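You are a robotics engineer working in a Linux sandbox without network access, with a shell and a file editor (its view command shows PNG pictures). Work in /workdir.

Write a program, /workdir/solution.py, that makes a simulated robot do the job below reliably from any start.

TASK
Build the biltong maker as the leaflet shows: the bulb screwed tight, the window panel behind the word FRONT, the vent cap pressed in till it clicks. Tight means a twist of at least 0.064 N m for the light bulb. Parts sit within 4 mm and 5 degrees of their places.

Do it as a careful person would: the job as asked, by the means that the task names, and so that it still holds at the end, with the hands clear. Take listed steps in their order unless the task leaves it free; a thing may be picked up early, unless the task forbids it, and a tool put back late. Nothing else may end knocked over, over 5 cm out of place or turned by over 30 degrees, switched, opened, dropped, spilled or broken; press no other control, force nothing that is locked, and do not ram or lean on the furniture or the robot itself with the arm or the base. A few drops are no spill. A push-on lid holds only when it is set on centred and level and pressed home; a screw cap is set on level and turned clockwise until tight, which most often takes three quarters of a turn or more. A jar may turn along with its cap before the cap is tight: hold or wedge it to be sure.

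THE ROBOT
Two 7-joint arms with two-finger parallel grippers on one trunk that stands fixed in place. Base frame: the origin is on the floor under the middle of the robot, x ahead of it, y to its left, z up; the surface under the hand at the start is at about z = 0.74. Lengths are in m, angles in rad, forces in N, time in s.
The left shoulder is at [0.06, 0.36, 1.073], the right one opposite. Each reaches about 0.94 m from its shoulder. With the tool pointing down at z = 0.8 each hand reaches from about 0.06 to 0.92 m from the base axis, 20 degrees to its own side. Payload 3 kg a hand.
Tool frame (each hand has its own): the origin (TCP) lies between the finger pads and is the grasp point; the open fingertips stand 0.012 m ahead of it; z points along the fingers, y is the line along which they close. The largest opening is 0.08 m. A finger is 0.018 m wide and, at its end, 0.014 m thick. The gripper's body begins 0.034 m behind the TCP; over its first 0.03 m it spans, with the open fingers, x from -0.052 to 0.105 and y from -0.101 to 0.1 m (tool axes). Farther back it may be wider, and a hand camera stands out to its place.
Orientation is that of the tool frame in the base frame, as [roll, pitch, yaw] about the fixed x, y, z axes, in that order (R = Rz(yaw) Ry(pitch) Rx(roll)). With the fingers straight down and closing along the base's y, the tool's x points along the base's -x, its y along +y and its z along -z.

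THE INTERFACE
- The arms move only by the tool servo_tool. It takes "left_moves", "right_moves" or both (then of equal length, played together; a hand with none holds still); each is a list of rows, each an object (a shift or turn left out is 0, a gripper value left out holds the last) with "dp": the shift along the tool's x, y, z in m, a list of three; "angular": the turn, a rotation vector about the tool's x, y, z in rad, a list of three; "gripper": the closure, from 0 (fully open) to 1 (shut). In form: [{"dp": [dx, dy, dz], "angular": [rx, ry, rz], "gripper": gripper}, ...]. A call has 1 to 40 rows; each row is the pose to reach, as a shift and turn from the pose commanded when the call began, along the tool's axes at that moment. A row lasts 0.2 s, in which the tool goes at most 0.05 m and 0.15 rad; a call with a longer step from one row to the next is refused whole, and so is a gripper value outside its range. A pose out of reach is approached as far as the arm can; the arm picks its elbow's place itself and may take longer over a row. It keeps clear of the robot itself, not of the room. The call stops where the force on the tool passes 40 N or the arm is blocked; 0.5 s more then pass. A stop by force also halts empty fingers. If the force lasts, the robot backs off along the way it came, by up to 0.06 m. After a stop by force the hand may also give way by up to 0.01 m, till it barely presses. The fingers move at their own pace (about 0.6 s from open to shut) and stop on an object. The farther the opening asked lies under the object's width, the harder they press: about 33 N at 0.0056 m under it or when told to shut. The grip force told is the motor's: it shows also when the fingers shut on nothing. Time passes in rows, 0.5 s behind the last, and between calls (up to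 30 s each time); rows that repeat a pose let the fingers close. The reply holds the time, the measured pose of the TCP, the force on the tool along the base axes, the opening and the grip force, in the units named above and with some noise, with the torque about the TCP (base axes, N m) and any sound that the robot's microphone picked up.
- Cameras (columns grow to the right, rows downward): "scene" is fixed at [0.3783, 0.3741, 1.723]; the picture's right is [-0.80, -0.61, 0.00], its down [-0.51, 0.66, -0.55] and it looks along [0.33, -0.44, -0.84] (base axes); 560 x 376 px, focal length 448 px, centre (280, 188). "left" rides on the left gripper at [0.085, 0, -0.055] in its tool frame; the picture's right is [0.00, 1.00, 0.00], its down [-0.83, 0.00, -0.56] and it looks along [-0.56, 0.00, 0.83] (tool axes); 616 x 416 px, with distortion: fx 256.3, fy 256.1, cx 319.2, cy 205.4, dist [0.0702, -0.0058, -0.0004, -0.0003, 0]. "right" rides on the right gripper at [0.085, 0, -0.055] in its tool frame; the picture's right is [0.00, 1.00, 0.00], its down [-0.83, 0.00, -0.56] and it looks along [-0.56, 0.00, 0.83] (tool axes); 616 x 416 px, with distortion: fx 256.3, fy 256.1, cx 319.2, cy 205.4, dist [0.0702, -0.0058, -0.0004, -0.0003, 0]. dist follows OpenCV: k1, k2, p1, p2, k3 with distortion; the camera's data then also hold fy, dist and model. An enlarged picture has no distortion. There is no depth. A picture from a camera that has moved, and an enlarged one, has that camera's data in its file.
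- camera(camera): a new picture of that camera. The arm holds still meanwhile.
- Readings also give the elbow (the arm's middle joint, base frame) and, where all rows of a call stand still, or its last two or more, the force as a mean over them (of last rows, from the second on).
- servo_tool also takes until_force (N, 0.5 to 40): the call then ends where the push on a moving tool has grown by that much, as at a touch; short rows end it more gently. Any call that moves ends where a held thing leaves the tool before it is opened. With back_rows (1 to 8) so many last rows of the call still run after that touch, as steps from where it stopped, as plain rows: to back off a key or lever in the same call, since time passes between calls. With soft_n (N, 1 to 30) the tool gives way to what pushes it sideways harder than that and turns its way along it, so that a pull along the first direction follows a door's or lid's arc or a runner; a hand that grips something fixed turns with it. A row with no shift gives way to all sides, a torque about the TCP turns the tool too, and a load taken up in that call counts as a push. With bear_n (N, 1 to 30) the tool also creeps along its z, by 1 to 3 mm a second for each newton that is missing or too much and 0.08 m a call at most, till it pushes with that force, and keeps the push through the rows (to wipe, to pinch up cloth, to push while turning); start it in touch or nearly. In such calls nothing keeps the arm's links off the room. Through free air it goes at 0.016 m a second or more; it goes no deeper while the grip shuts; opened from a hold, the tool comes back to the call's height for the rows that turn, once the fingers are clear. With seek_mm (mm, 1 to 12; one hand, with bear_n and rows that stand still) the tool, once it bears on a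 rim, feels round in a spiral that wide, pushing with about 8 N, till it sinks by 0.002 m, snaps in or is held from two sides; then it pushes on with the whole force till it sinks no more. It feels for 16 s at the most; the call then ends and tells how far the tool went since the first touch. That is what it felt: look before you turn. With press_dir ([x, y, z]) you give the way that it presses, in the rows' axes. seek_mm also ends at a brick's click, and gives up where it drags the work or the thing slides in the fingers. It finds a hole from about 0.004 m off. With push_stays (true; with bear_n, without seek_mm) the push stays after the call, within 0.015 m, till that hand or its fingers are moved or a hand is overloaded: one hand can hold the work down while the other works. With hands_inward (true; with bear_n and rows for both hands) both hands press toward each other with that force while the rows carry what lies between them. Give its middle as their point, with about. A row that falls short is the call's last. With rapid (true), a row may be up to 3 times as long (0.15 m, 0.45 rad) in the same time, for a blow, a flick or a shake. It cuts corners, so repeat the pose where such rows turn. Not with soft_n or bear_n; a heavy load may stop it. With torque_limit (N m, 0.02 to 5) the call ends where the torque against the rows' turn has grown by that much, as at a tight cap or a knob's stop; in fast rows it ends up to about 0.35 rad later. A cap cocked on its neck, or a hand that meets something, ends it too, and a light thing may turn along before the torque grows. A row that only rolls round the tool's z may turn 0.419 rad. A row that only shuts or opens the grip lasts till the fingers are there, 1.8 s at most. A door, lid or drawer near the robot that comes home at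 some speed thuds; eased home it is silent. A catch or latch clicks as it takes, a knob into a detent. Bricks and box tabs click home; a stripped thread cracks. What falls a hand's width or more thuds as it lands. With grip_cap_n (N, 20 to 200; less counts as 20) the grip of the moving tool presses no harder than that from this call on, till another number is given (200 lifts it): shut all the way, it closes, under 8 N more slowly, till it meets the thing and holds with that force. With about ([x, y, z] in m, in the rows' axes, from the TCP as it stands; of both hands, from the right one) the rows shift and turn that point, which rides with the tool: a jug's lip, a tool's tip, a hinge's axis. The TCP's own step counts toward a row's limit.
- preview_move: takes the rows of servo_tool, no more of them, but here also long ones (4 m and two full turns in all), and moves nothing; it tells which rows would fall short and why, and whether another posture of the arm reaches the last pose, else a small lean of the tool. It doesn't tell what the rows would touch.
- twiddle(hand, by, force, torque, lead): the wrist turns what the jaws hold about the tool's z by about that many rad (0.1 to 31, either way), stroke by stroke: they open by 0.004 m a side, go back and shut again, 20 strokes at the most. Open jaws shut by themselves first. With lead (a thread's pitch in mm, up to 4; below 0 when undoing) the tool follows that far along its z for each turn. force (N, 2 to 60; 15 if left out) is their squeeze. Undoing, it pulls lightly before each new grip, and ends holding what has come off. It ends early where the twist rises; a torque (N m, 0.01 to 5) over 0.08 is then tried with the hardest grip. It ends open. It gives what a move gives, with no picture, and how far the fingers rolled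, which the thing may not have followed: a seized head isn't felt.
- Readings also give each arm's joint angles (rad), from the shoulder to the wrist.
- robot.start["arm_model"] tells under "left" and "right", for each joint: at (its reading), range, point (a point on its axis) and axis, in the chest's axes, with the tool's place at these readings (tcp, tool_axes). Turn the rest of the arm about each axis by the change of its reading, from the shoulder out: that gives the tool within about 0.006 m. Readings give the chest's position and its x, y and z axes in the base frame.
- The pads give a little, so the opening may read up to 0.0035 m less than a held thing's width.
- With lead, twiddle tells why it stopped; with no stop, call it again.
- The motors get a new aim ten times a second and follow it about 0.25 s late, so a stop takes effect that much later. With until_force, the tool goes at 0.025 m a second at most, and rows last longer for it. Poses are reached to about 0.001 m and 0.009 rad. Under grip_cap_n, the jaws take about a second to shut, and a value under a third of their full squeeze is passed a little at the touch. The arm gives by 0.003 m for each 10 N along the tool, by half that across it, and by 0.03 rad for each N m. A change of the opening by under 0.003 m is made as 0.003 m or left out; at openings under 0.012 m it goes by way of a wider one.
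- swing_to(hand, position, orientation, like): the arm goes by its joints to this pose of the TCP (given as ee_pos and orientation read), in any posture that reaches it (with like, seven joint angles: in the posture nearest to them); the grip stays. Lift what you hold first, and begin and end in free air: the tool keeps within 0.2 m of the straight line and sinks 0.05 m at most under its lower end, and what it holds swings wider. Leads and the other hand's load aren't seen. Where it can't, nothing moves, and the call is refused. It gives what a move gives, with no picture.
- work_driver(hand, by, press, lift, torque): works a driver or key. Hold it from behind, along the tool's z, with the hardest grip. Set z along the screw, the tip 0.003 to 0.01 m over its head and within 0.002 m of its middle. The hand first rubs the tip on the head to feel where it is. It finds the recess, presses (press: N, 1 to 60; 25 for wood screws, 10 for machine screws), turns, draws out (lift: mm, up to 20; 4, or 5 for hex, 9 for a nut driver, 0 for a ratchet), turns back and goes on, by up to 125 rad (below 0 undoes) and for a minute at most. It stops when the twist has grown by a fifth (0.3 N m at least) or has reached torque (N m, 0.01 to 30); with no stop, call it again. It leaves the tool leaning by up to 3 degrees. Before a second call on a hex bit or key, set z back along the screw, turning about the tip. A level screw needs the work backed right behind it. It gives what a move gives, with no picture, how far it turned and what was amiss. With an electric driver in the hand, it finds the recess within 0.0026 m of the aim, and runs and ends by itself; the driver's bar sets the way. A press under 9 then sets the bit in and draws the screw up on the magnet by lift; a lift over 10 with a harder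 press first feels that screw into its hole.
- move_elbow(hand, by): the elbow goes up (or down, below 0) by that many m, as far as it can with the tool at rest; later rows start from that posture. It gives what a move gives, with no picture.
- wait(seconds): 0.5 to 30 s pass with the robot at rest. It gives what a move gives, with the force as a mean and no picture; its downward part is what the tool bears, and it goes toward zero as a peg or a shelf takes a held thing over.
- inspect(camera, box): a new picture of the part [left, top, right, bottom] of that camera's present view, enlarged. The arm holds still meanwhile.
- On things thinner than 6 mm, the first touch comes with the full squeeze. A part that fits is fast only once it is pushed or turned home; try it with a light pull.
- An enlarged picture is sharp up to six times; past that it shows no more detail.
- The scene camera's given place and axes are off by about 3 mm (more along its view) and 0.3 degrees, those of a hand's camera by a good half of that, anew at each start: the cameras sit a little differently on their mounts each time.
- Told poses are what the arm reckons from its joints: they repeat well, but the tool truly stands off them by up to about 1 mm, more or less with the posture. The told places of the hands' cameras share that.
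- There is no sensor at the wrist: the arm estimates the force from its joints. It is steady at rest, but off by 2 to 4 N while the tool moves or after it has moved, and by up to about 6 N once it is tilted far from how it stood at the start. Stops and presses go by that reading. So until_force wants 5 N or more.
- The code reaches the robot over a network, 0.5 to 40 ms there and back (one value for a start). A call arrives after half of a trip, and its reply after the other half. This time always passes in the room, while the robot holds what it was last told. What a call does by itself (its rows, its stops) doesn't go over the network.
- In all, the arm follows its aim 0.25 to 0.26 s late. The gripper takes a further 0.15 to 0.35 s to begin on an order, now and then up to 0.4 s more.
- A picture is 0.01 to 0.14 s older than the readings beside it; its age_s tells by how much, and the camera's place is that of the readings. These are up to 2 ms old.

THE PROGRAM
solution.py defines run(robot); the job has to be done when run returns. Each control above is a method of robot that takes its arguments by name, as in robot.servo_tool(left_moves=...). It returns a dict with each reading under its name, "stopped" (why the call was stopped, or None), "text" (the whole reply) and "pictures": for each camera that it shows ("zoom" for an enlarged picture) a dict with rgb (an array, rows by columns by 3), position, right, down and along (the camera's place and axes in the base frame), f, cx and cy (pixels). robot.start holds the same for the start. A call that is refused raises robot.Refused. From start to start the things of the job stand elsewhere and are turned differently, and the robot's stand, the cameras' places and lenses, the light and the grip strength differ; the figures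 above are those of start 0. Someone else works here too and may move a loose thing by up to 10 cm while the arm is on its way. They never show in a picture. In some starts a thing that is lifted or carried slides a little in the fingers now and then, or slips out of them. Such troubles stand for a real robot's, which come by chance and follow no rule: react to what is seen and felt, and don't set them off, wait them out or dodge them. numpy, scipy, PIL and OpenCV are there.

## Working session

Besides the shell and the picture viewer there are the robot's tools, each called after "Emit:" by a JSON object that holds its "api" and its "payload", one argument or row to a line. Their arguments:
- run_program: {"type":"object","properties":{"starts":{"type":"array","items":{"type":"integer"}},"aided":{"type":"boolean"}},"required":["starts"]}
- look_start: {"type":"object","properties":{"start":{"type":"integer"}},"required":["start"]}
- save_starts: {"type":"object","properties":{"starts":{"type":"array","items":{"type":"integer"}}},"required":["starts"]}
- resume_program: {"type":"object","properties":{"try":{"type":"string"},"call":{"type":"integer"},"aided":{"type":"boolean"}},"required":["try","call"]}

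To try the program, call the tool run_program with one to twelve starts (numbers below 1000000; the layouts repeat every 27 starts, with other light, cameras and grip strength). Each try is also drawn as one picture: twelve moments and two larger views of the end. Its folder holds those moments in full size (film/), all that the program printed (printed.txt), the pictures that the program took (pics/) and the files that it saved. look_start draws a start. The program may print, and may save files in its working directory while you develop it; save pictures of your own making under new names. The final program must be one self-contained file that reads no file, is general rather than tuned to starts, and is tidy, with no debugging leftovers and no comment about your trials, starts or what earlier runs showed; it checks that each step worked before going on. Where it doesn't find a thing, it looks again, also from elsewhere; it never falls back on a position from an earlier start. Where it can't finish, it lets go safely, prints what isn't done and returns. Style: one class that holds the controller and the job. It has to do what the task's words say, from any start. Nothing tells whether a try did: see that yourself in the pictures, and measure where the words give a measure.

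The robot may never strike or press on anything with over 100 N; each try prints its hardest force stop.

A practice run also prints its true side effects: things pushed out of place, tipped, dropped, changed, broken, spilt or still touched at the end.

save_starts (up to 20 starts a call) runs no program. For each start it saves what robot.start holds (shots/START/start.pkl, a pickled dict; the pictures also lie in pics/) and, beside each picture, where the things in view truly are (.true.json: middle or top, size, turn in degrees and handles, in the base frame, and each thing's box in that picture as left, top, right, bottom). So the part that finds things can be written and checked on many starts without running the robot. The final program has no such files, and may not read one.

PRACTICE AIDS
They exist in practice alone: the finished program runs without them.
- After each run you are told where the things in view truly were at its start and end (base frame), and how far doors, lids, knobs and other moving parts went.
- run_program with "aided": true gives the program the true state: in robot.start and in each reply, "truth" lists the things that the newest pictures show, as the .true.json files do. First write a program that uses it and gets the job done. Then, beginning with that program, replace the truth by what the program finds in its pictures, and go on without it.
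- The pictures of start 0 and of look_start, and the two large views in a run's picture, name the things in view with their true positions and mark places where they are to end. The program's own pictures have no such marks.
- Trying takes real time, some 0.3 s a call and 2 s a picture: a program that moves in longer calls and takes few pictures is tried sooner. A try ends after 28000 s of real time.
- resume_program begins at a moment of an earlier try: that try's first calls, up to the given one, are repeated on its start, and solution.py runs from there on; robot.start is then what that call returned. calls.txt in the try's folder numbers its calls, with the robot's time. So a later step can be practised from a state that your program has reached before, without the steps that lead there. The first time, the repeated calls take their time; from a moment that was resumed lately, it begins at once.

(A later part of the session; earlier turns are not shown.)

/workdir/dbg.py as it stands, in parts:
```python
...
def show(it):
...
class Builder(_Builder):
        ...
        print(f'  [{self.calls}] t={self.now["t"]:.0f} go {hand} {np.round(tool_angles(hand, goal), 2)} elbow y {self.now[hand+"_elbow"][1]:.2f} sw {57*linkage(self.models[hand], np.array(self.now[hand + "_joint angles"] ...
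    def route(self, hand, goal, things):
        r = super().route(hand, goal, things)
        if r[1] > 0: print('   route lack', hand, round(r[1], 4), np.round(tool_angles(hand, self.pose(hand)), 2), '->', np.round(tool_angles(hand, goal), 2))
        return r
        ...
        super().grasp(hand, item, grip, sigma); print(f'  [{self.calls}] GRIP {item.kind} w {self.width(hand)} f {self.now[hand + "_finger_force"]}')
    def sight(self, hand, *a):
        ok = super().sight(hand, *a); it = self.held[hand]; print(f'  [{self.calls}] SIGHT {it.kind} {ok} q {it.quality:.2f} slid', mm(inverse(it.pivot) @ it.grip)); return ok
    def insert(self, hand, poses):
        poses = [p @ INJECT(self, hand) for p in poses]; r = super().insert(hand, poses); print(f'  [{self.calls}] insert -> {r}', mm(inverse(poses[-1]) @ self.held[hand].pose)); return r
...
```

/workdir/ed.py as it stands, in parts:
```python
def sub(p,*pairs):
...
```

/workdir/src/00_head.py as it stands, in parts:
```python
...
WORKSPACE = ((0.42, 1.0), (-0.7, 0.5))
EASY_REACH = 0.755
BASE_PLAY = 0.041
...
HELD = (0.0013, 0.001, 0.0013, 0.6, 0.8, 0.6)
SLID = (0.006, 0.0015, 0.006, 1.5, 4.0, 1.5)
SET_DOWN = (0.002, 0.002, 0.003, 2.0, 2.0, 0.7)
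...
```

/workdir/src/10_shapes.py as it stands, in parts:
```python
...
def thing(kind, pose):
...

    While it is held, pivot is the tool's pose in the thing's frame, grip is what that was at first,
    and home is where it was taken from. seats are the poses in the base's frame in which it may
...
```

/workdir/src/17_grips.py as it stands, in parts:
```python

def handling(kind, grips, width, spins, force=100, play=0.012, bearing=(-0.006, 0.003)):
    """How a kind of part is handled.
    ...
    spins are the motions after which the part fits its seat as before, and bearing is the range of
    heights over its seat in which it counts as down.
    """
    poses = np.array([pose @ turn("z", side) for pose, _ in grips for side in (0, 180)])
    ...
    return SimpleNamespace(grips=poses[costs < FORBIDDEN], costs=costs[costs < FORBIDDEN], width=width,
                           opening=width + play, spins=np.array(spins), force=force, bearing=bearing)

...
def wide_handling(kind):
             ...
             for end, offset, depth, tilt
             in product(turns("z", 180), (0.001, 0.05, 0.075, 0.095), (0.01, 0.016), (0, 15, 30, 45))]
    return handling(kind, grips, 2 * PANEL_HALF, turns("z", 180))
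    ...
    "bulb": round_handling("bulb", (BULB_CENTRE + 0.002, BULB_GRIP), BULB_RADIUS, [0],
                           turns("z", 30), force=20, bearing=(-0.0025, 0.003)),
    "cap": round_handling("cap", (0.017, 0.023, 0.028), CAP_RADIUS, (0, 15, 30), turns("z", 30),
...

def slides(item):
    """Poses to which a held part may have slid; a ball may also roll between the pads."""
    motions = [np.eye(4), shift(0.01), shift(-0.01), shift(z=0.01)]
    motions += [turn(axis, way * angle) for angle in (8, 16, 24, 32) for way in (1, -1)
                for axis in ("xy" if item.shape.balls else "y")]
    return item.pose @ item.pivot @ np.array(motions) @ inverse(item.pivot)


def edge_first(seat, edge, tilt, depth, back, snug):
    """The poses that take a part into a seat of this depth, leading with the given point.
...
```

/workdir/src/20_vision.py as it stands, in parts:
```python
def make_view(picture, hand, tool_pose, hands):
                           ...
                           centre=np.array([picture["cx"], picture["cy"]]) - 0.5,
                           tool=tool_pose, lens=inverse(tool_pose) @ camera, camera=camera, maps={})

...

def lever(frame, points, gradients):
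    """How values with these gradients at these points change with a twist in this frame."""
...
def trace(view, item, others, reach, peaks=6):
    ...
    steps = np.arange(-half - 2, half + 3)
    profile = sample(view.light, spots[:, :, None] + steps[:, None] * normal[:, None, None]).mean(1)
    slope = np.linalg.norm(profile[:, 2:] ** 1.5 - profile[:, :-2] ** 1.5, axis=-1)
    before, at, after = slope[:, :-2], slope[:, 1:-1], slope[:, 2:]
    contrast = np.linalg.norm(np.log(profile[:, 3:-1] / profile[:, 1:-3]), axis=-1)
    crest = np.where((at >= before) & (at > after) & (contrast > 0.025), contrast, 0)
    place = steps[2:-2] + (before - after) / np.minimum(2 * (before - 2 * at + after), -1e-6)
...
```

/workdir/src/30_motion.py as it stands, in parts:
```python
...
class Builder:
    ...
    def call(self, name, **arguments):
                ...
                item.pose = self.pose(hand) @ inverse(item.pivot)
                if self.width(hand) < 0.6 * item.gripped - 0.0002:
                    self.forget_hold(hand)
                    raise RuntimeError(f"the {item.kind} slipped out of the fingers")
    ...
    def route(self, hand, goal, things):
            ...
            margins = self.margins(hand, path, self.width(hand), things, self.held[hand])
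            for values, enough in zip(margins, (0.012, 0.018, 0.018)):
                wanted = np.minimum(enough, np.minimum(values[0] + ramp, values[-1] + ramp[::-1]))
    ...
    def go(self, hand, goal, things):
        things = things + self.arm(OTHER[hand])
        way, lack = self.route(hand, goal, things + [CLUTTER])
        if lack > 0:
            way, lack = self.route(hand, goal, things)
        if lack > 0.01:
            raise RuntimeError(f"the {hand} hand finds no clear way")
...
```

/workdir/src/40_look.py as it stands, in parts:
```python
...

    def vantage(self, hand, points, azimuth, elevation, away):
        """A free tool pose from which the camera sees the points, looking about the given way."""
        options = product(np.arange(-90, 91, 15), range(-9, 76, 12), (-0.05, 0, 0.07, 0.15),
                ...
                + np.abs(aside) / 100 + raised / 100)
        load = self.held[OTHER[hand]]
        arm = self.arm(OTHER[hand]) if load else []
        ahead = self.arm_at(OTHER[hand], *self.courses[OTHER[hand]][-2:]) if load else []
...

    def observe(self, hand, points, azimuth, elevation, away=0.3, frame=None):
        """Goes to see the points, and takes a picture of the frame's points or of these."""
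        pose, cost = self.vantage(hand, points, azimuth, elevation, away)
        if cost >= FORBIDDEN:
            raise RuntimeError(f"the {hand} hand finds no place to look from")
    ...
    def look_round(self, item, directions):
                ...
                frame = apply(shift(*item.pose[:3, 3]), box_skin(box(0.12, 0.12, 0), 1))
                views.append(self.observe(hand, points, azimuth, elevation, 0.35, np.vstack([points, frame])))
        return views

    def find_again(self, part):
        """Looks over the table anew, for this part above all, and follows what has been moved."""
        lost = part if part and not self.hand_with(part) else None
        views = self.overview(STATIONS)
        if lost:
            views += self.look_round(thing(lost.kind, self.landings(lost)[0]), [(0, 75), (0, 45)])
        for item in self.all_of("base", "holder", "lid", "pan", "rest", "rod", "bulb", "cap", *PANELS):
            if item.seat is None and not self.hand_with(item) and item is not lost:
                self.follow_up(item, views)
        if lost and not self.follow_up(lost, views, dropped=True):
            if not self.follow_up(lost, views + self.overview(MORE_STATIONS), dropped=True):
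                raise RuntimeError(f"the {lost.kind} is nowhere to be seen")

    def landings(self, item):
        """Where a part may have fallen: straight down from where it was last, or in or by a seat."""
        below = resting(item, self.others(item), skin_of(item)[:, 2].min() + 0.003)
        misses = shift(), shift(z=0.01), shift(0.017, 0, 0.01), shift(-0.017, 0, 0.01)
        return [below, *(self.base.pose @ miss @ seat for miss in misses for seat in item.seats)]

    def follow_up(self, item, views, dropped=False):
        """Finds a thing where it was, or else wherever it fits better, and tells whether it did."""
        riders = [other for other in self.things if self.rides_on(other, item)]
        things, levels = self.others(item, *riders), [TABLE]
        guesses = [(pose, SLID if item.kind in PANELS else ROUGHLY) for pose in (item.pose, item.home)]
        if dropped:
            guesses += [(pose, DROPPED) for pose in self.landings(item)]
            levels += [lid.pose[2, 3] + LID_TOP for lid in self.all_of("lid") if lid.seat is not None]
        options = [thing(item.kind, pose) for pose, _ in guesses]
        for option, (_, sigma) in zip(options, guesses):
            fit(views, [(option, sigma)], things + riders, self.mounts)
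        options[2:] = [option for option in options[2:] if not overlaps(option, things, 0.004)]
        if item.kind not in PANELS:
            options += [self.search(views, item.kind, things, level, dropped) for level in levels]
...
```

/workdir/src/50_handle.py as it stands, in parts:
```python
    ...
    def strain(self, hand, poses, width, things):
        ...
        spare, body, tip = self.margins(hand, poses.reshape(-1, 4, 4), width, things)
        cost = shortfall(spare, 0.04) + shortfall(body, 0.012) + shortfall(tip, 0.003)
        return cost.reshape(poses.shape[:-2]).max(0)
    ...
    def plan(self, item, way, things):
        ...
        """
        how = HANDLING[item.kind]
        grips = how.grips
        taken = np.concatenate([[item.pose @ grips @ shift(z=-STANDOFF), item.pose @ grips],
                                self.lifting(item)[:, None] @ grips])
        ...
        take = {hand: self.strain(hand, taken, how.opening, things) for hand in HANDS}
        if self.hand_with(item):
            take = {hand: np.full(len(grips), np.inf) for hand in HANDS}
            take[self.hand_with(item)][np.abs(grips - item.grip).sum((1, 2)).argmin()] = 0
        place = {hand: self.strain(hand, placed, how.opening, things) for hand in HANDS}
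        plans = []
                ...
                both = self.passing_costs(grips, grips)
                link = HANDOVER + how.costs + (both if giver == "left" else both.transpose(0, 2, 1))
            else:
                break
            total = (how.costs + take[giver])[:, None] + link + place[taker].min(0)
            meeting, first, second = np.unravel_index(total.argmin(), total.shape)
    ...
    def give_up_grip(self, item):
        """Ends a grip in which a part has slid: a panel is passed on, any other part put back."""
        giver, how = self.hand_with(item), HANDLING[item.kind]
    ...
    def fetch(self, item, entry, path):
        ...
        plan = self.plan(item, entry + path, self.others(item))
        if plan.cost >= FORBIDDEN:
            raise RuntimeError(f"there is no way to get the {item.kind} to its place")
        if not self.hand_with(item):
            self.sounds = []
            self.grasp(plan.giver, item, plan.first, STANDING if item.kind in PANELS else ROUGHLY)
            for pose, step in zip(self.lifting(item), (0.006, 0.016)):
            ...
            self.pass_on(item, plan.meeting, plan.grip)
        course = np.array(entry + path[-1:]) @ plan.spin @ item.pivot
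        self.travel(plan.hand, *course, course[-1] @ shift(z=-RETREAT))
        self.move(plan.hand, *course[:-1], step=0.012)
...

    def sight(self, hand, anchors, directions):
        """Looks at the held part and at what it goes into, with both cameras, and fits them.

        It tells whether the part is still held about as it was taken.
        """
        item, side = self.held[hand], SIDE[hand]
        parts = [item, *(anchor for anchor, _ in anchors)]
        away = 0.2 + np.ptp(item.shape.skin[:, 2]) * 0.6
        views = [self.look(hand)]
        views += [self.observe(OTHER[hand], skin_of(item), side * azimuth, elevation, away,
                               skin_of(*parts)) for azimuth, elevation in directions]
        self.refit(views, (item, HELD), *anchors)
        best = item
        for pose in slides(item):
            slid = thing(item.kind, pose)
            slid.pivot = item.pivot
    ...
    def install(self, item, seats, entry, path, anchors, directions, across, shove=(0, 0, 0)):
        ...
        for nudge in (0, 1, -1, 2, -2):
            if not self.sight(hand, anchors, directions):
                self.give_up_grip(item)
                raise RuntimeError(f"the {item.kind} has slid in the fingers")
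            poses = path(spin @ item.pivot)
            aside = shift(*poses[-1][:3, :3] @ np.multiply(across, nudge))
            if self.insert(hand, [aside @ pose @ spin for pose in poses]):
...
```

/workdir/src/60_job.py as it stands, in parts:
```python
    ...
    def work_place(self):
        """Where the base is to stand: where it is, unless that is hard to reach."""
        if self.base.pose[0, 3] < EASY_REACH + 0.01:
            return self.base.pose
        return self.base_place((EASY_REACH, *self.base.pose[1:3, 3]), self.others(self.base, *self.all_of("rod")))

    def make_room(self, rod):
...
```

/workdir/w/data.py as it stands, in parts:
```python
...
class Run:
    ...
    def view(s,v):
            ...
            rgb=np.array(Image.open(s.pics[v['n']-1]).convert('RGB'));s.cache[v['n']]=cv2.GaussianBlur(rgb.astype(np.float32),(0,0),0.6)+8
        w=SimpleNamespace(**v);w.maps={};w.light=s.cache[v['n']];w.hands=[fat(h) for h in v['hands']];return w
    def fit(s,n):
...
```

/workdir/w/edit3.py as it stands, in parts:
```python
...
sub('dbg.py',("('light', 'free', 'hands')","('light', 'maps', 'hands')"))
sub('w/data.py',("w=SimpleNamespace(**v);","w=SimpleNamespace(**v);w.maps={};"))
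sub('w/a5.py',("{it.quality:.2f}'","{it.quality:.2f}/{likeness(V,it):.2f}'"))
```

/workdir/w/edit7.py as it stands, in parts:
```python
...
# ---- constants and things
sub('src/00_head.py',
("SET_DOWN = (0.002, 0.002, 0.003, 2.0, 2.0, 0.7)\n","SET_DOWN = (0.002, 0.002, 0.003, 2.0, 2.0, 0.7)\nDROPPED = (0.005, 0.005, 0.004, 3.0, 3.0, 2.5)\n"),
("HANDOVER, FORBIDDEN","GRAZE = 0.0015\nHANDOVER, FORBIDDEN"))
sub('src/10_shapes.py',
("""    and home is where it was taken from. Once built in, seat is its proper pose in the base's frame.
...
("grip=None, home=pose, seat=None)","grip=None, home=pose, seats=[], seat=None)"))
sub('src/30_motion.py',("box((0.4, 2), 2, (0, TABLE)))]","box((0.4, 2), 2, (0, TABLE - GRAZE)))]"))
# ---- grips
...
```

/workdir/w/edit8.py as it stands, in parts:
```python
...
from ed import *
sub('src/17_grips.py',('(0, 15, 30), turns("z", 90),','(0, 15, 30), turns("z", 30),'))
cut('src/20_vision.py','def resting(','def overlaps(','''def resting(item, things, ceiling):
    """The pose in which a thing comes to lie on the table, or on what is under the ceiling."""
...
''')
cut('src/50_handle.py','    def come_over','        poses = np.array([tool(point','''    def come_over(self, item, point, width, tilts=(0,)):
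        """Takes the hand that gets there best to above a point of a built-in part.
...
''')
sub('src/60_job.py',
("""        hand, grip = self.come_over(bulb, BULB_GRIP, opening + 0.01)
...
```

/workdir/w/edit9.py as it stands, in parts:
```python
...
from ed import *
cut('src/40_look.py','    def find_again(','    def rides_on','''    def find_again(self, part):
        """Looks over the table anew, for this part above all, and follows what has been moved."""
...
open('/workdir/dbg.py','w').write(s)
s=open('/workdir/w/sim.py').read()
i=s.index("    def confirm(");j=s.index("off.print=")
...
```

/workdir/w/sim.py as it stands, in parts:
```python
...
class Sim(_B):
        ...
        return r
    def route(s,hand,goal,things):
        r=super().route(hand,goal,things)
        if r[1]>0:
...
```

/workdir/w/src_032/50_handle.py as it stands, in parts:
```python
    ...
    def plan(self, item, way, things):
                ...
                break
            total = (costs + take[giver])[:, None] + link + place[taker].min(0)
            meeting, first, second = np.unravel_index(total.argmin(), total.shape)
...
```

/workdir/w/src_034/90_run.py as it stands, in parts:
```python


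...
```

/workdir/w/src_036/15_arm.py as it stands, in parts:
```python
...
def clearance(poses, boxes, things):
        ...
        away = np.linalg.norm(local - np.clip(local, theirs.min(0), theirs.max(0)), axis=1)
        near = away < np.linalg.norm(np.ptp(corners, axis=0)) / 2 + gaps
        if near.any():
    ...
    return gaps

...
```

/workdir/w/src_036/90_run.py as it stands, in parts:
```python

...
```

```bash
cd /workdir && sed -n '/^def separation/,/^def clearance/p' src/15_arm.py; free -m | head -2; cat > w/b2.py <<'E'
"replay of the searches for lost parts"
from data import *
import off,resource,time
NAME={'rod':'hanging rod','cap':'vent cap','pan':'drip pan','lid':'vented lid','bulb':'light bulb','back':'back panel','window':'window panel','gauze':'gauze panel'}
def case(name,n):
    R=Run(name);b=offline(f'{R.dir}/search{n}.pkl');d=pickle.load(open(f'{R.dir}/search{n}v.pkl','rb'))
    views=[R.view(v) for v in d['views']];item=b.things[d['item']]
    seen=[t for v in d['views'] for t in (v['truth'] or []) if t['name']==NAME[item.kind]]
    mid=lambda t:apply(t.pose,(t.shape.skin.min(0)+t.shape.skin.max(0))/2)
    others=[mid(t) for t in b.all_of(item.kind) if t is not item]
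    seen=[t for t in seen if all(np.linalg.norm(t['centre']-o)>0.008 for o in others)]
    return b,views,item,(seen[-1] if seen else None),mid
if __name__=='__main__':
    off.print=lambda *a,**k:None
    for a in sys.argv[1:]:
        name,ns=a.split(':') if ':' in a else (a,None)
        for n in (map(int,ns.split(',')) if ns else range(1,1+len(glob.glob(f'/workdir/runs/{name}/search*v.pkl')))):
            b,views,item,true,mid=case(name,n);b.keep_search=lambda *a:None;t=time.process_time()
            if os.environ.get('V'):
                f=off.fit
                def g(v,loose,*a,**k):
                    p=loose[0][0].pose;f(v,loose,*a,**k);i=loose[0][0]
                    if i.quality>.3 or (true and np.linalg.norm(mid(i)-true['centre'])<.02): P('    ',np.round(p[:3,3],3),'->',show(i),f'like {likeness(v,i):.2f}')
                off.fit=g
            ok=b.follow_up(item,views,True)
            if os.environ.get('V'): off.fit=f
            P(name,n,ok,show(item),'| true',true and (true['centre'],true['yaw'],true['tilt']),'err',true and round(1e3*np.linalg.norm(mid(item)-true['centre']),1),f'cpu {time.process_time()-t:.0f}',flush=True)
E
cd w && OMP_NUM_THREADS=1 V=1 python3 b2.py 037_start88:3 037_start92:3,4 | cut -c1-190; cat > b3.py <<'E'
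from data import *
import resource,time
b=offline('/workdir/runs/037_start86/search2.pkl');rod=b.rods_by_distance()[0];rod.pose=shift(0.5625,0.1676,0.7793)
try: b.hang_rod(rod)
except Exception as e: P(repr(e))
P(resource.getrusage(0).ru_maxrss/1e3,'MB',time.process_time())
E
OMP_NUM_THREADS=1 python3 b3.py | tail -4 | cut -c1-200
```

```text
def separation(poses, boxes, item):
    """How far boxes, carried by each of the poses, keep from a thing; negative when they overlap."""
    relative = inverse(item.pose) @ poses
    own = relative[:, :3, :3].transpose(0, 2, 1)
    fixed = np.broadcast_to(np.eye(3), own.shape)
    crossed = np.cross(own[:, :, None], fixed[:, None]).reshape(-1, 9, 3)
    crossed[np.linalg.norm(crossed, axis=-1) < 1e-4] = (0, 0, 1)
    axes = np.concatenate([fixed, own, unit(crossed)], 1).transpose(0, 2, 1)
    turned = own @ axes
    theirs = item.shape.boxes
    apart = ((boxes.mean(1) @ turned + relative[:, None, :3, 3] @ axes)[:, :, None]
             - (theirs.mean(1) @ axes)[:, None])
    sizes = ((np.ptp(boxes, axis=1) @ np.abs(turned))[:, :, None]
             + (np.ptp(theirs, axis=1) @ np.abs(axes))[:, None]) / 2
    return (np.abs(apart) - sizes).max(-1).min((1, 2))


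def clearance(poses, boxes, things):
               total        used        free      shared  buff/cache   available
Mem:            3984         352        3458          13         406        3632
     [ 0.816 -0.29   0.744] -> rod [ 0.8154 -0.2896  0.7456] ypr [135.15   0.    -0.05] q 0.39 like 0.88
     [ 0.793 -0.072  0.981] -> rod [ 0.7995 -0.0693  0.9822] ypr [-0.43 -0.11 -0.19] q 0.45 like 0.33
     [ 0.724 -0.072  0.981] -> rod [ 0.7112 -0.072   0.9769] ypr [-0.18 -0.11  0.39] q 0.71 like 0.32
     [ 0.576 -0.031  0.755] -> rod [ 0.5754 -0.029   0.7519] ypr [-7.1  -0.02 -1.94] q 0.38 like 0.99
     [ 0.813 -0.289  0.746] -> rod [ 0.8151 -0.2895  0.746 ] ypr [-44.87   0.    -0.  ] q 0.40 like 0.88
     [0.699 0.251 0.78 ] -> rod [0.701  0.2569 0.7807] ypr [-5.15  0.02  1.15] q 0.44 like 0.63
037_start88 3 True rod [ 0.7995 -0.0693  0.9822] ypr [179.57   0.11   0.19] q 0.59 | true ([0.816, -0.29, 0.746], 45.0, 9) err 323.7 cpu 5
     [0.792 0.033 0.981] -> rod [0.7967 0.0322 0.9838] ypr [ 1.21 -0.    0.64] q 0.43 like 0.33
     [ 0.663 -0.325  0.746] -> rod [ 0.6645 -0.3254  0.746 ] ypr [-52.08   0.     0.  ] q 0.37 like 0.99
     [0.588 0.029 0.769] -> rod [0.588  0.0302 0.7621] ypr [11.99 16.    0.8 ] q 0.44 like 0.98
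     [0.696 0.332 0.78 ] -> rod [0.6988 0.3272 0.7793] ypr [ 17.93 -12.    -0.46] q 0.46 like 0.58
     [ 0.654 -0.334  0.746] -> rod [ 0.6628 -0.3235  0.746 ] ypr [-52.33  -0.    -0.  ] q 0.35 like 0.99
037_start92 3 True rod [0.7967 0.0322 0.9838] ypr [ 1.21 -0.    0.64] q 0.57 | true ([0.666, -0.325, 0.746], -142.0, 18) err 448.6 cpu 4
     [0.805 0.035 0.984] -> rod [0.8009 0.0325 0.9837] ypr [0.93 0.   0.64] q 0.32 like 0.32
     [0.797 0.032 0.984] -> rod [0.7955 0.0322 0.9838] ypr [ 1.25 -0.    0.64] q 0.30 like 0.29
     [0.805 0.035 0.978] -> rod [0.8092 0.0329 0.9699] ypr [ 0.64 16.   -0.02] q 0.61 like 0.32
     [0.792 0.033 0.981] -> rod [0.807  0.0355 0.9739] ypr [-0.34 -0.03 -2.34] q 0.38 like 0.32
     [0.588 0.029 0.769] -> rod [0.5883 0.0302 0.7619] ypr [11.93 16.    0.8 ] q 0.45 like 0.99
     [ 0.663 -0.325  0.746] -> rod [ 0.6637 -0.3239  0.746 ] ypr [-52.44  -0.    -0.  ] q 0.43 like 0.97
     [0.696 0.332 0.78 ] -> rod [0.6989 0.3272 0.7795] ypr [ 17.92 -12.    -0.36] q 0.47 like 0.58
     [ 0.864 -0.364  0.762] -> rod [ 0.8638 -0.3689  0.7575] ypr [81.68 -0.01 -0.2 ] q 0.42 like 0.78
     [0.582 0.041 0.769] -> rod [0.5852 0.0435 0.7644] ypr [12.03 -0.06  2.19] q 0.38 like 0.75
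037_start92 4 True rod [ 0.6637 -0.3239  0.746 ] ypr [-52.44  -0.    -0.  ] q 0.50 | true ([0.666, -0.325, 0.746], -142.0, 18) err 2.6 cpu 4
PLAN rod cost 1.15 right [-3, -60, 6, 90, -25, 0] spin 0 cpu 5.8
  [278] t=728 go right [  0.53   0.11   0.85  90.   -25.     0.  ] elbow y -0.40 sw 2 cpu 0.1
AttributeError("'Fake' object has no attribute 'inspect'")
1987.356 MB 6.332070579
```

```bash
cd /workdir && cat > w/edit10.py <<'E'
import sys; sys.path.insert(0,'/workdir')
from ed import *
sub('src/15_arm.py',("""        near = away < np.linalg.norm(np.ptp(corners, axis=0)) / 2 + gaps
        if near.any():
            gaps[near] = np.minimum(gaps[near], separation(poses[near], boxes, item))
""","""        near = np.flatnonzero(away < np.linalg.norm(np.ptp(corners, axis=0)) / 2 + gaps)
        for first in range(0, len(near), 300):
            some = near[first:first + 300]
            gaps[some] = np.minimum(gaps[some], separation(poses[some], boxes, item))
"""))
sub('src/00_head.py',("SLID = (","ROLLED = (0.002, 0.001, 0.002, 7.0, 7.0, 0.5)\nSLID = ("))
sub('src/17_grips.py',
("(0.001, 0.05, 0.075, 0.095), (0.01, 0.016), (0, 15, 30, 45))]","(0.001, 0.035, 0.05), (0.006, 0.011, 0.016), (0, 15, 30, 38, 45))]"),
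("play=0.012, bearing=(-0.006, 0.003)):","play=0.012, bearing=(-0.006, 0.003), held=HELD):"),
("    heights over its seat in which it counts as down.\n","    heights over its seat in which it counts as down. held is how far it may be off in the fingers.\n"),
("force=force, bearing=bearing)","force=force, bearing=bearing, held=held)"),
("force=20, bearing=(-0.0025, 0.003)),","force=20, bearing=(-0.0025, 0.003), held=ROLLED),"))
cut('src/17_grips.py','def slides(','def edge_first','''def slides(item):
    """Poses to which a held part may have slid between the pads."""
    motions = [np.eye(4), shift(0.01), shift(-0.01), shift(z=0.01)]
    motions += [turn("y", way * angle) for angle in (8, 16, 24, 32) for way in (1, -1)]
    return item.pose @ item.pivot @ np.array(motions) @ inverse(item.pivot)


''')
# ---- vision: lines that known things account for
sub('src/20_vision.py',
("camera=camera, maps={})","camera=camera, maps={},\n                           known=None)"),
("def lever(","""def known_lines(view, things):
    \"\"\"A mask of the pixels on the lines that these things show in a view.\"\"\"
    mask, eye = np.zeros(view.light.shape[:2], np.float32), view.camera[:3, 3]
    for item in things:
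        lines = apply(item.pose, lines_of(item, eye))
        depths = apply(inverse(view.camera), lines)[..., 2].min(1)
        shown = (depths > 0.03) & ~hidden(eye, lines.mean(1), things)
        for ends, depth in zip(project(view, lines[shown]), depths[shown]):
            cv2.line(mask, *np.round(ends).astype(int).tolist(), 1.0, 2 + int(0.002 * view.focal / depth))
    return mask


def lever("""),
("""    profile = sample(view.light, spots[:, :, None] + steps[:, None] * normal[:, None, None]).mean(1)
""","""    spots = spots[:, :, None] + steps[:, None] * normal[:, None, None]
    profile = sample(view.light, spots).mean(1)
"""),
("""    crest = np.where(""","""    if view.known is not None:
        contrast *= sample(view.known, spots).mean(1)[:, 2:-2] < 0.7
    crest = np.where("""))
# ---- motion
sub('src/30_motion.py',
("                if self.width(hand) < 0.6 * item.gripped - 0.0002:\n",
 "                if (self.width(hand) < 0.6 * item.gripped - 0.0002\n                        or \"left the tool\" in (reply.get(\"stopped\") or \"\")):\n"),
("def route(self, hand, goal, things):","def route(self, hand, goal, things, berth=0.018):"),
("""as tool angles, and how far it is from being clear.\"\"\"""","""as tool angles, and how far it is from being clear.

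        The fingers and what they hold keep the given berth from the things.
        \"\"\""""),
("(0.012, 0.018, 0.018)","(0.012, 0.018, berth)"),
("""        way, lack = self.route(hand, goal, things + [CLUTTER])
        if lack > 0:
            way, lack = self.route(hand, goal, things)
""","""        wishes = [([CLUTTER], 0.04)] * bool(self.held[hand]) + [([CLUTTER], 0.018), ([], 0.018)]
        for clutter, berth in wishes:
            way, lack = self.route(hand, goal, things + clutter, berth)
            if lack <= 0:
                break
"""))
# ---- looking
sub('src/40_look.py',
("def vantage(self, hand, points, azimuth, elevation, away):\n        \"\"\"A free tool pose from which the camera sees the points, looking about the given way.\"\"\"",
 "def vantage(self, hand, points, azimuth, elevation, away, taken=()):\n        \"\"\"A free tool pose from which the camera sees the points, looking about the given way.\n\n        It had better see them from another side than the views that are taken already.\n        \"\"\""),
("""        load = self.held[OTHER[hand]]
""","""        for view in taken:
            cost += 2 * shortfall(angle_between(sights, unit(points.mean(0) - view.camera[:3, 3])), 35)
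        load = self.held[OTHER[hand]]
"""),
("def observe(self, hand, points, azimuth, elevation, away=0.3, frame=None):","def observe(self, hand, points, azimuth, elevation, away=0.3, frame=None, taken=()):"),
("self.vantage(hand, points, azimuth, elevation, away)\n","self.vantage(hand, points, azimuth, elevation, away, taken)\n"),
("np.vstack([points, frame])))","np.vstack([points, frame]), views))"))
cut('src/40_look.py','    def find_again(','    def landings','''    def find_again(self, part):
        """Looks over the table anew, for this part above all, and follows what has been moved."""
        views, holder = self.overview(STATIONS), part and self.hand_with(part)
        if holder:
            self.fit_held(holder, [self.look(holder), *self.look_round(part, [(0, 20), (60, 20)])])
        elif part:
            views += self.look_round(thing(part.kind, self.landings(part)[0]), [(0, 75), (0, 45)])
        for item in self.all_of("base", "holder", "lid", "pan", "rest", "rod", "bulb", "cap", *PANELS):
            if item.seat is None and item is not part:
                self.follow_up(item, views)
        if part and not holder and not self.follow_up(part, views, dropped=True):
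            if not self.follow_up(part, views + self.overview(MORE_STATIONS), dropped=True):
                raise RuntimeError(f"the {part.kind} is nowhere to be seen")

    def fit_held(self, hand, views, *anchors):
        """Finds out how the held part lies in the fingers, even if it has slid a good way."""
        item = best = self.held[hand]
        self.refit(views, (item, HANDLING[item.kind].held), *anchors)
        for pose in slides(item):
            slid = thing(item.kind, pose)
            slid.pivot = item.pivot
            fit(views, [(slid, SLID)], self.others(item), self.mounts)
            best = slid if slid.quality > best.quality + 0.07 else best
        if best is not item:
            item.pose, item.pivot = best.pose, inverse(best.pose) @ self.pose(hand)
            self.refit(views, (item, HANDLING[item.kind].held), *anchors)

''')
sub('src/40_look.py',
("""            guesses += [(pose, DROPPED) for pose in self.landings(item)]
""","""            views = [SimpleNamespace(**{**vars(view), "known": known_lines(view, things)}) for view in views]
            guesses += [(pose, DROPPED) for pose in self.landings(item)]
"""),
("""        options[2:] = [option for option in options[2:] if not overlaps(option, things, 0.004)]
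""","""        if item.kind == "rod":
            options[2:] = [option for option in options[2:] if not overlaps(option, things, 0.004)]
"""))
# ---- handling
sub('src/50_handle.py',
("cost = shortfall(spare, 0.04) + shortfall(body, 0.012)","cost = shortfall(spare, 0.04) + shortfall(spare, 0.012) + shortfall(body, 0.012)"),
("""        how = HANDLING[item.kind]
        grips = how.grips
        taken =""","""        how, holder = HANDLING[item.kind], self.hand_with(item)
        grips, costs = how.grips, how.costs
        if holder:
            grips, costs = np.array([item.pivot, *grips]), np.r_[0, costs]
        taken ="""),
("""        if self.hand_with(item):
            take = {hand: np.full(len(grips), np.inf) for hand in HANDS}
            take[self.hand_with(item)][np.abs(grips - item.grip).sum((1, 2)).argmin()] = 0
""","""        if holder:
            take = {hand: np.full(len(grips), np.inf) for hand in HANDS}
            take[holder][0] = 0
"""),
("link = HANDOVER + how.costs +","link = HANDOVER + costs +"),
("total = (how.costs + take[giver])","total = (costs + take[giver])"),
("""        if plan.cost >= FORBIDDEN:
            raise RuntimeError(f"there is no way to get the {item.kind} to its place")
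""","""        if plan.cost >= FORBIDDEN:
            if self.hand_with(item):
                self.give_up_grip(item)
            raise RuntimeError(f"there is no way to get the {item.kind} to its place")
"""),
("""        course = np.array(entry + path[-1:]) @ plan.spin @ item.pivot
""","""        item.grip = item.pivot
        course = np.array(entry + path[-1:]) @ plan.spin @ item.grip
"""),
("Ends a grip in which a part has slid: a panel","Ends a grip that is of no more use: a panel"),
("""            if not self.sight(hand, anchors, directions):
                self.give_up_grip(item)
                raise RuntimeError(f"the {item.kind} has slid in the fingers")
""","""            self.sight(hand, anchors, directions)
            if distance(item.pivot, item.grip) > MOST_SKEW:
                hand, spin = self.fetch(item, entry, path(np.eye(4)))
                self.sight(hand, anchors, directions)
"""))
cut('src/50_handle.py','    def sight(','    def insert(','''    def sight(self, hand, anchors, directions):
        """Looks at the held part and at what it goes into, with both cameras, and fits them."""
        item, views = self.held[hand], []
        frame = skin_of(item, *(anchor for anchor, _ in anchors))
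        away = 0.2 + np.ptp(item.shape.skin[:, 2]) * 0.6
        for azimuth, elevation in directions:
            views.append(self.observe(OTHER[hand], skin_of(item), SIDE[hand] * azimuth, elevation,
                                      away, frame, views))
        self.fit_held(hand, [self.look(hand), *views], *anchors)
        if max(anchor.quality for anchor, _ in anchors) < FOUND:
            raise RuntimeError(f"the {item.kind}'s seat is not where it should be")
        if item.quality < FOUND:
            raise RuntimeError(f"the {item.kind} is not to be seen in the fingers")

''')
sub('src/10_shapes.py',("grip is what that was at first,","grip is what that was planned to be,"))
sub('src/60_job.py',
("""        return self.base_place((EASY_REACH, *self.base.pose[1:3, 3]), self.others(self.base, *self.all_of("rod")))
""","""        shoulder = self.shoulders["left" if self.base_start[1, 3] > 0 else "right"]
        return self.base_place(shoulder, self.others(self.base, *self.all_of("rod")))
"""),
("if self.base.pose[0, 3] < EASY_REACH + 0.01:","if self.base_start[0, 3] < EASY_REACH:"))
sub('src/00_head.py',("EASY_REACH = 0.755","EASY_REACH = 0.765"))
sub('dbg.py',
("def route(self, hand, goal, things):\n        r = super().route(hand, goal, things)\n        if r[1] > 0:","def route(self, hand, goal, things, berth=0.018):\n        r = super().route(hand, goal, things, berth)\n        if r[1] > 0 and berth < 0.02:"),
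("        ok = super().sight(hand, *a); it","        ok = super().sight(hand, *a) or 'ok'; it"))
sub('w/sim.py',("def route(s,hand,goal,things):\n        r=super().route(hand,goal,things)","def route(s,hand,goal,things,*a):\n        r=super().route(hand,goal,things,*a)"))
sub('w/data.py',("w=SimpleNamespace(**v);","w=SimpleNamespace(**{'known':None,**v});"))
E
python3 w/edit10.py && ./build.sh && cd w && export OMP_NUM_THREADS=1 && python3 b3.py | tail -1 && python3 b2.py 037_start86 037_start88 037_start89 037_start91 037_start92 | cut -c1-190 | sed 's/  */ /g'
```

```text
130.316 MB 4.729397407
037_start86 1 True rod [ 0.5767 -0.6008 0.7546] ypr [89.48 16. 0.67] q 0.66 | true ([0.682, -0.145, 0.923], -108.0, 136) err 497.2 cpu 5
037_start86 2 False rod [ 0.5721 -0.5966 0.7567] ypr [89.82 16. -1.31] q 0.39 | true ([0.682, -0.145, 0.923], -108.0, 136) err 493.7 cpu 5
037_start88 1 True pan [ 0.6218 -0.3815 0.7381] ypr [0.94 0.34 0.16] q 0.61 | true ([0.622, -0.382, 0.749], -89.0, 0) err 1.9 cpu 1
037_start88 2 True rod [ 0.7523 -0.2883 0.746 ] ypr [130.63 -0. 0. ] q 0.66 | true ([0.753, -0.289, 0.746], -139.0, 54) err 1.0 cpu 6
037_start88 3 True rod [ 0.8151 -0.2895 0.746 ] ypr [135.13 -0. 0. ] q 0.59 | true ([0.816, -0.29, 0.746], 45.0, 9) err 1.0 cpu 5
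037_start88 4 False rod [ 0.8077 -0.0697 0.9822] ypr [179.78 0.11 0.19] q 0.46 | true ([0.816, -0.29, 0.746], 45.0, 9) err 323.1 cpu 5
037_start88 5 True rod [ 0.8177 -0.2919 0.746 ] ypr [134.94 0. 0. ] q 0.44 | true ([0.816, -0.29, 0.746], 45.0, 9) err 2.5 cpu 5
037_start88 6 False rod [ 0.8079 -0.07 0.9824] ypr [179.86 0.11 -0.09] q 0.43 | true ([0.816, -0.29, 0.746], 45.0, 9) err 323.1 cpu 5
037_start88 7 True rod [ 0.7408 -0.0736 0.9702] ypr [-0.32 -0.11 -0.11] q 0.71 | true ([0.816, -0.29, 0.746], 45.0, 9) err 320.5 cpu 5
037_start88 8 True cap [ 0.7806 -0.0711 0.998 ] ypr [ 0.07 -1.05 -0.13] q 0.55 | true ([0.776, -0.072, 1.016], -97.0, 0) err 7.4 cpu 1
037_start88 9 False cap [ 0.7658 -0.0693 1.0136] ypr [0.08 2.2 0.12] q 0.44 | true ([0.772, -0.071, 1.022], -96.0, 30) err 6.9 cpu 1
037_start88 10 True cap [ 0.7735 -0.0723 1.0051] ypr [-0.3 0.87 -0.07] q 0.63 | true ([0.775, -0.072, 1.016], -95.0, 0) err 1.7 cpu 1
037_start88 11 True cap [ 0.7739 -0.0716 1.0042] ypr [-0.29 0.41 2.02] q 0.21 | true ([0.775, -0.072, 1.016], -95.0, 0) err 1.0 cpu 1
037_start89 1 True rod [ 0.727 -0.0166 0.9743] ypr [ 0.18 -0.01 0.75] q 0.67 | true ([0.729, -0.018, 0.971], -90.0, 8) err 4.1 cpu 5
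037_start89 2 True rod [ 0.6589 -0.0204 0.9704] ypr [-0.56 -0.01 -0.09] q 0.65 | true ([0.658, -0.02, 0.971], 89.0, 9) err 1.2 cpu 5
037_start89 3 True rod [ 0.6942 -0.0164 0.971 ] ypr [-0.53 0. -0.16] q 0.63 | true ([0.694, -0.016, 0.971], -90.0, 27) err 0.4 cpu 5
037_start89 4 True lid [ 0.7505 -0.307 0.7398] ypr [-8.12 -0.09 -0. ] q 0.68 | true ([0.75, -0.306, 0.758], -98.0, 0) err 1.1 cpu 2
037_start89 5 True cap [ 0.6927 -0.0202 1.0036] ypr [-0.43 0.66 0.37] q 0.50 | true ([0.692, -0.02, 1.016], -87.0, 0) err 1.0 cpu 2
037_start91 1 True rod [ 0.5728 -0.2638 0.746 ] ypr [-1.25 -0. -0. ] q 0.60 | true ([0.573, -0.264, 0.746], 89.0, 9) err 0.3 cpu 4
037_start92 1 True rod [0.5981 0.4576 0.746 ] ypr [179.36 -0. -0. ] q 0.00 | true ([0.6, 0.459, 0.746], -90.0, 9) err 2.3 cpu 5
037_start92 2 True rod [0.6072 0.4226 0.746 ] ypr [179.63 0. 0. ] q 0.56 | true ([0.608, 0.423, 0.746], -90.0, 8) err 0.9 cpu 5
037_start92 3 True rod [ 0.6645 -0.3254 0.746 ] ypr [-52.08 0. 0. ] q 0.57 | true ([0.666, -0.325, 0.746], -142.0, 18) err 1.6 cpu 4
037_start92 4 True rod [ 0.6637 -0.3239 0.746 ] ypr [-52.44 -0. -0. ] q 0.50 | true ([0.666, -0.325, 0.746], -142.0, 18) err 2.6 cpu 4
037_start92 5 True rod [0.7718 0.0315 0.9722] ypr [ 0.49 -0. -0.37] q 0.63 | true ([0.774, 0.033, 0.971], -89.0, 9) err 3.0 cpu 4
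037_start92 6 True cap [0.7738 0.0334 1.0041] ypr [0.88 0.51 0.97] q 0.45 | true ([0.776, 0.034, 1.016], -117.0, 0) err 2.2 cpu 1
037_start92 7 True cap [0.7744 0.0335 1.0036] ypr [0.88 0.51 0.88] q 0.21 | true ([0.776, 0.034, 1.016], -117.0, 0) err 1.7 cpu 1
037_start92 8 True cap [0.7739 0.0336 1.0038] ypr [0.88 0.56 0.94] q 0.23 | true ([0.776, 0.034, 1.016], -117.0, 0) err 2.0 cpu 1
037_start92 9 False cap [0.767 0.0347 1.0136] ypr [ 0.38 -0.05 0.05] q 0.38 | true ([0.772, 0.035, 1.021], -114.0, 22) err 6.8 cpu 1
```

```bash
cd /workdir && ls && wc -l src/* && cat build.sh && cat w/all.sh
```

```text
__pycache__
build.sh
dbg.py
devlib.py
e1.py
e10.py
e11.py
e12.py
e13.py
e14.py
e15.py
e16.py
e17.py
e2.py
e3.py
e4.py
e5.py
e6.py
e7.py
e8.py
e9.py
ed.py
geo.py
lf.sh
lg.sh
lib.py
mk.sh
off.py
pics
runs
sheet.py
shots
solution.py
src
start0
viz.py
w
   173 src/00_head.py
   198 src/10_shapes.py
   218 src/15_arm.py
   108 src/17_grips.py
   361 src/20_vision.py
   229 src/30_motion.py
   284 src/40_look.py
   251 src/50_handle.py
   227 src/60_job.py
    63 src/70_steps.py
     4 src/90_run.py
  2116 total
#!/bin/bash
# ./build.sh [experiment.py]  -> solution.py ; also lib.py (without run) for offline tests
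cd /workdir
cat $(ls src/[0-8]*.py) > lib.py
if [ -n "$1" ]; then cat lib.py dbg.py "$1" > solution.py; else cat lib.py src/90_run.py > solution.py; fi
python3 -m py_compile solution.py
#!/bin/bash
export OMP_NUM_THREADS=1 OPENBLAS_NUM_THREADS=1
echo ${@:-$(seq 0 26)} | tr ' ' '\n' | xargs -P2 -n1 python3 ${SIM:-sim.py} > all.txt 2>&1
sort -n all.txt | cut -c1-${W:-260}
```

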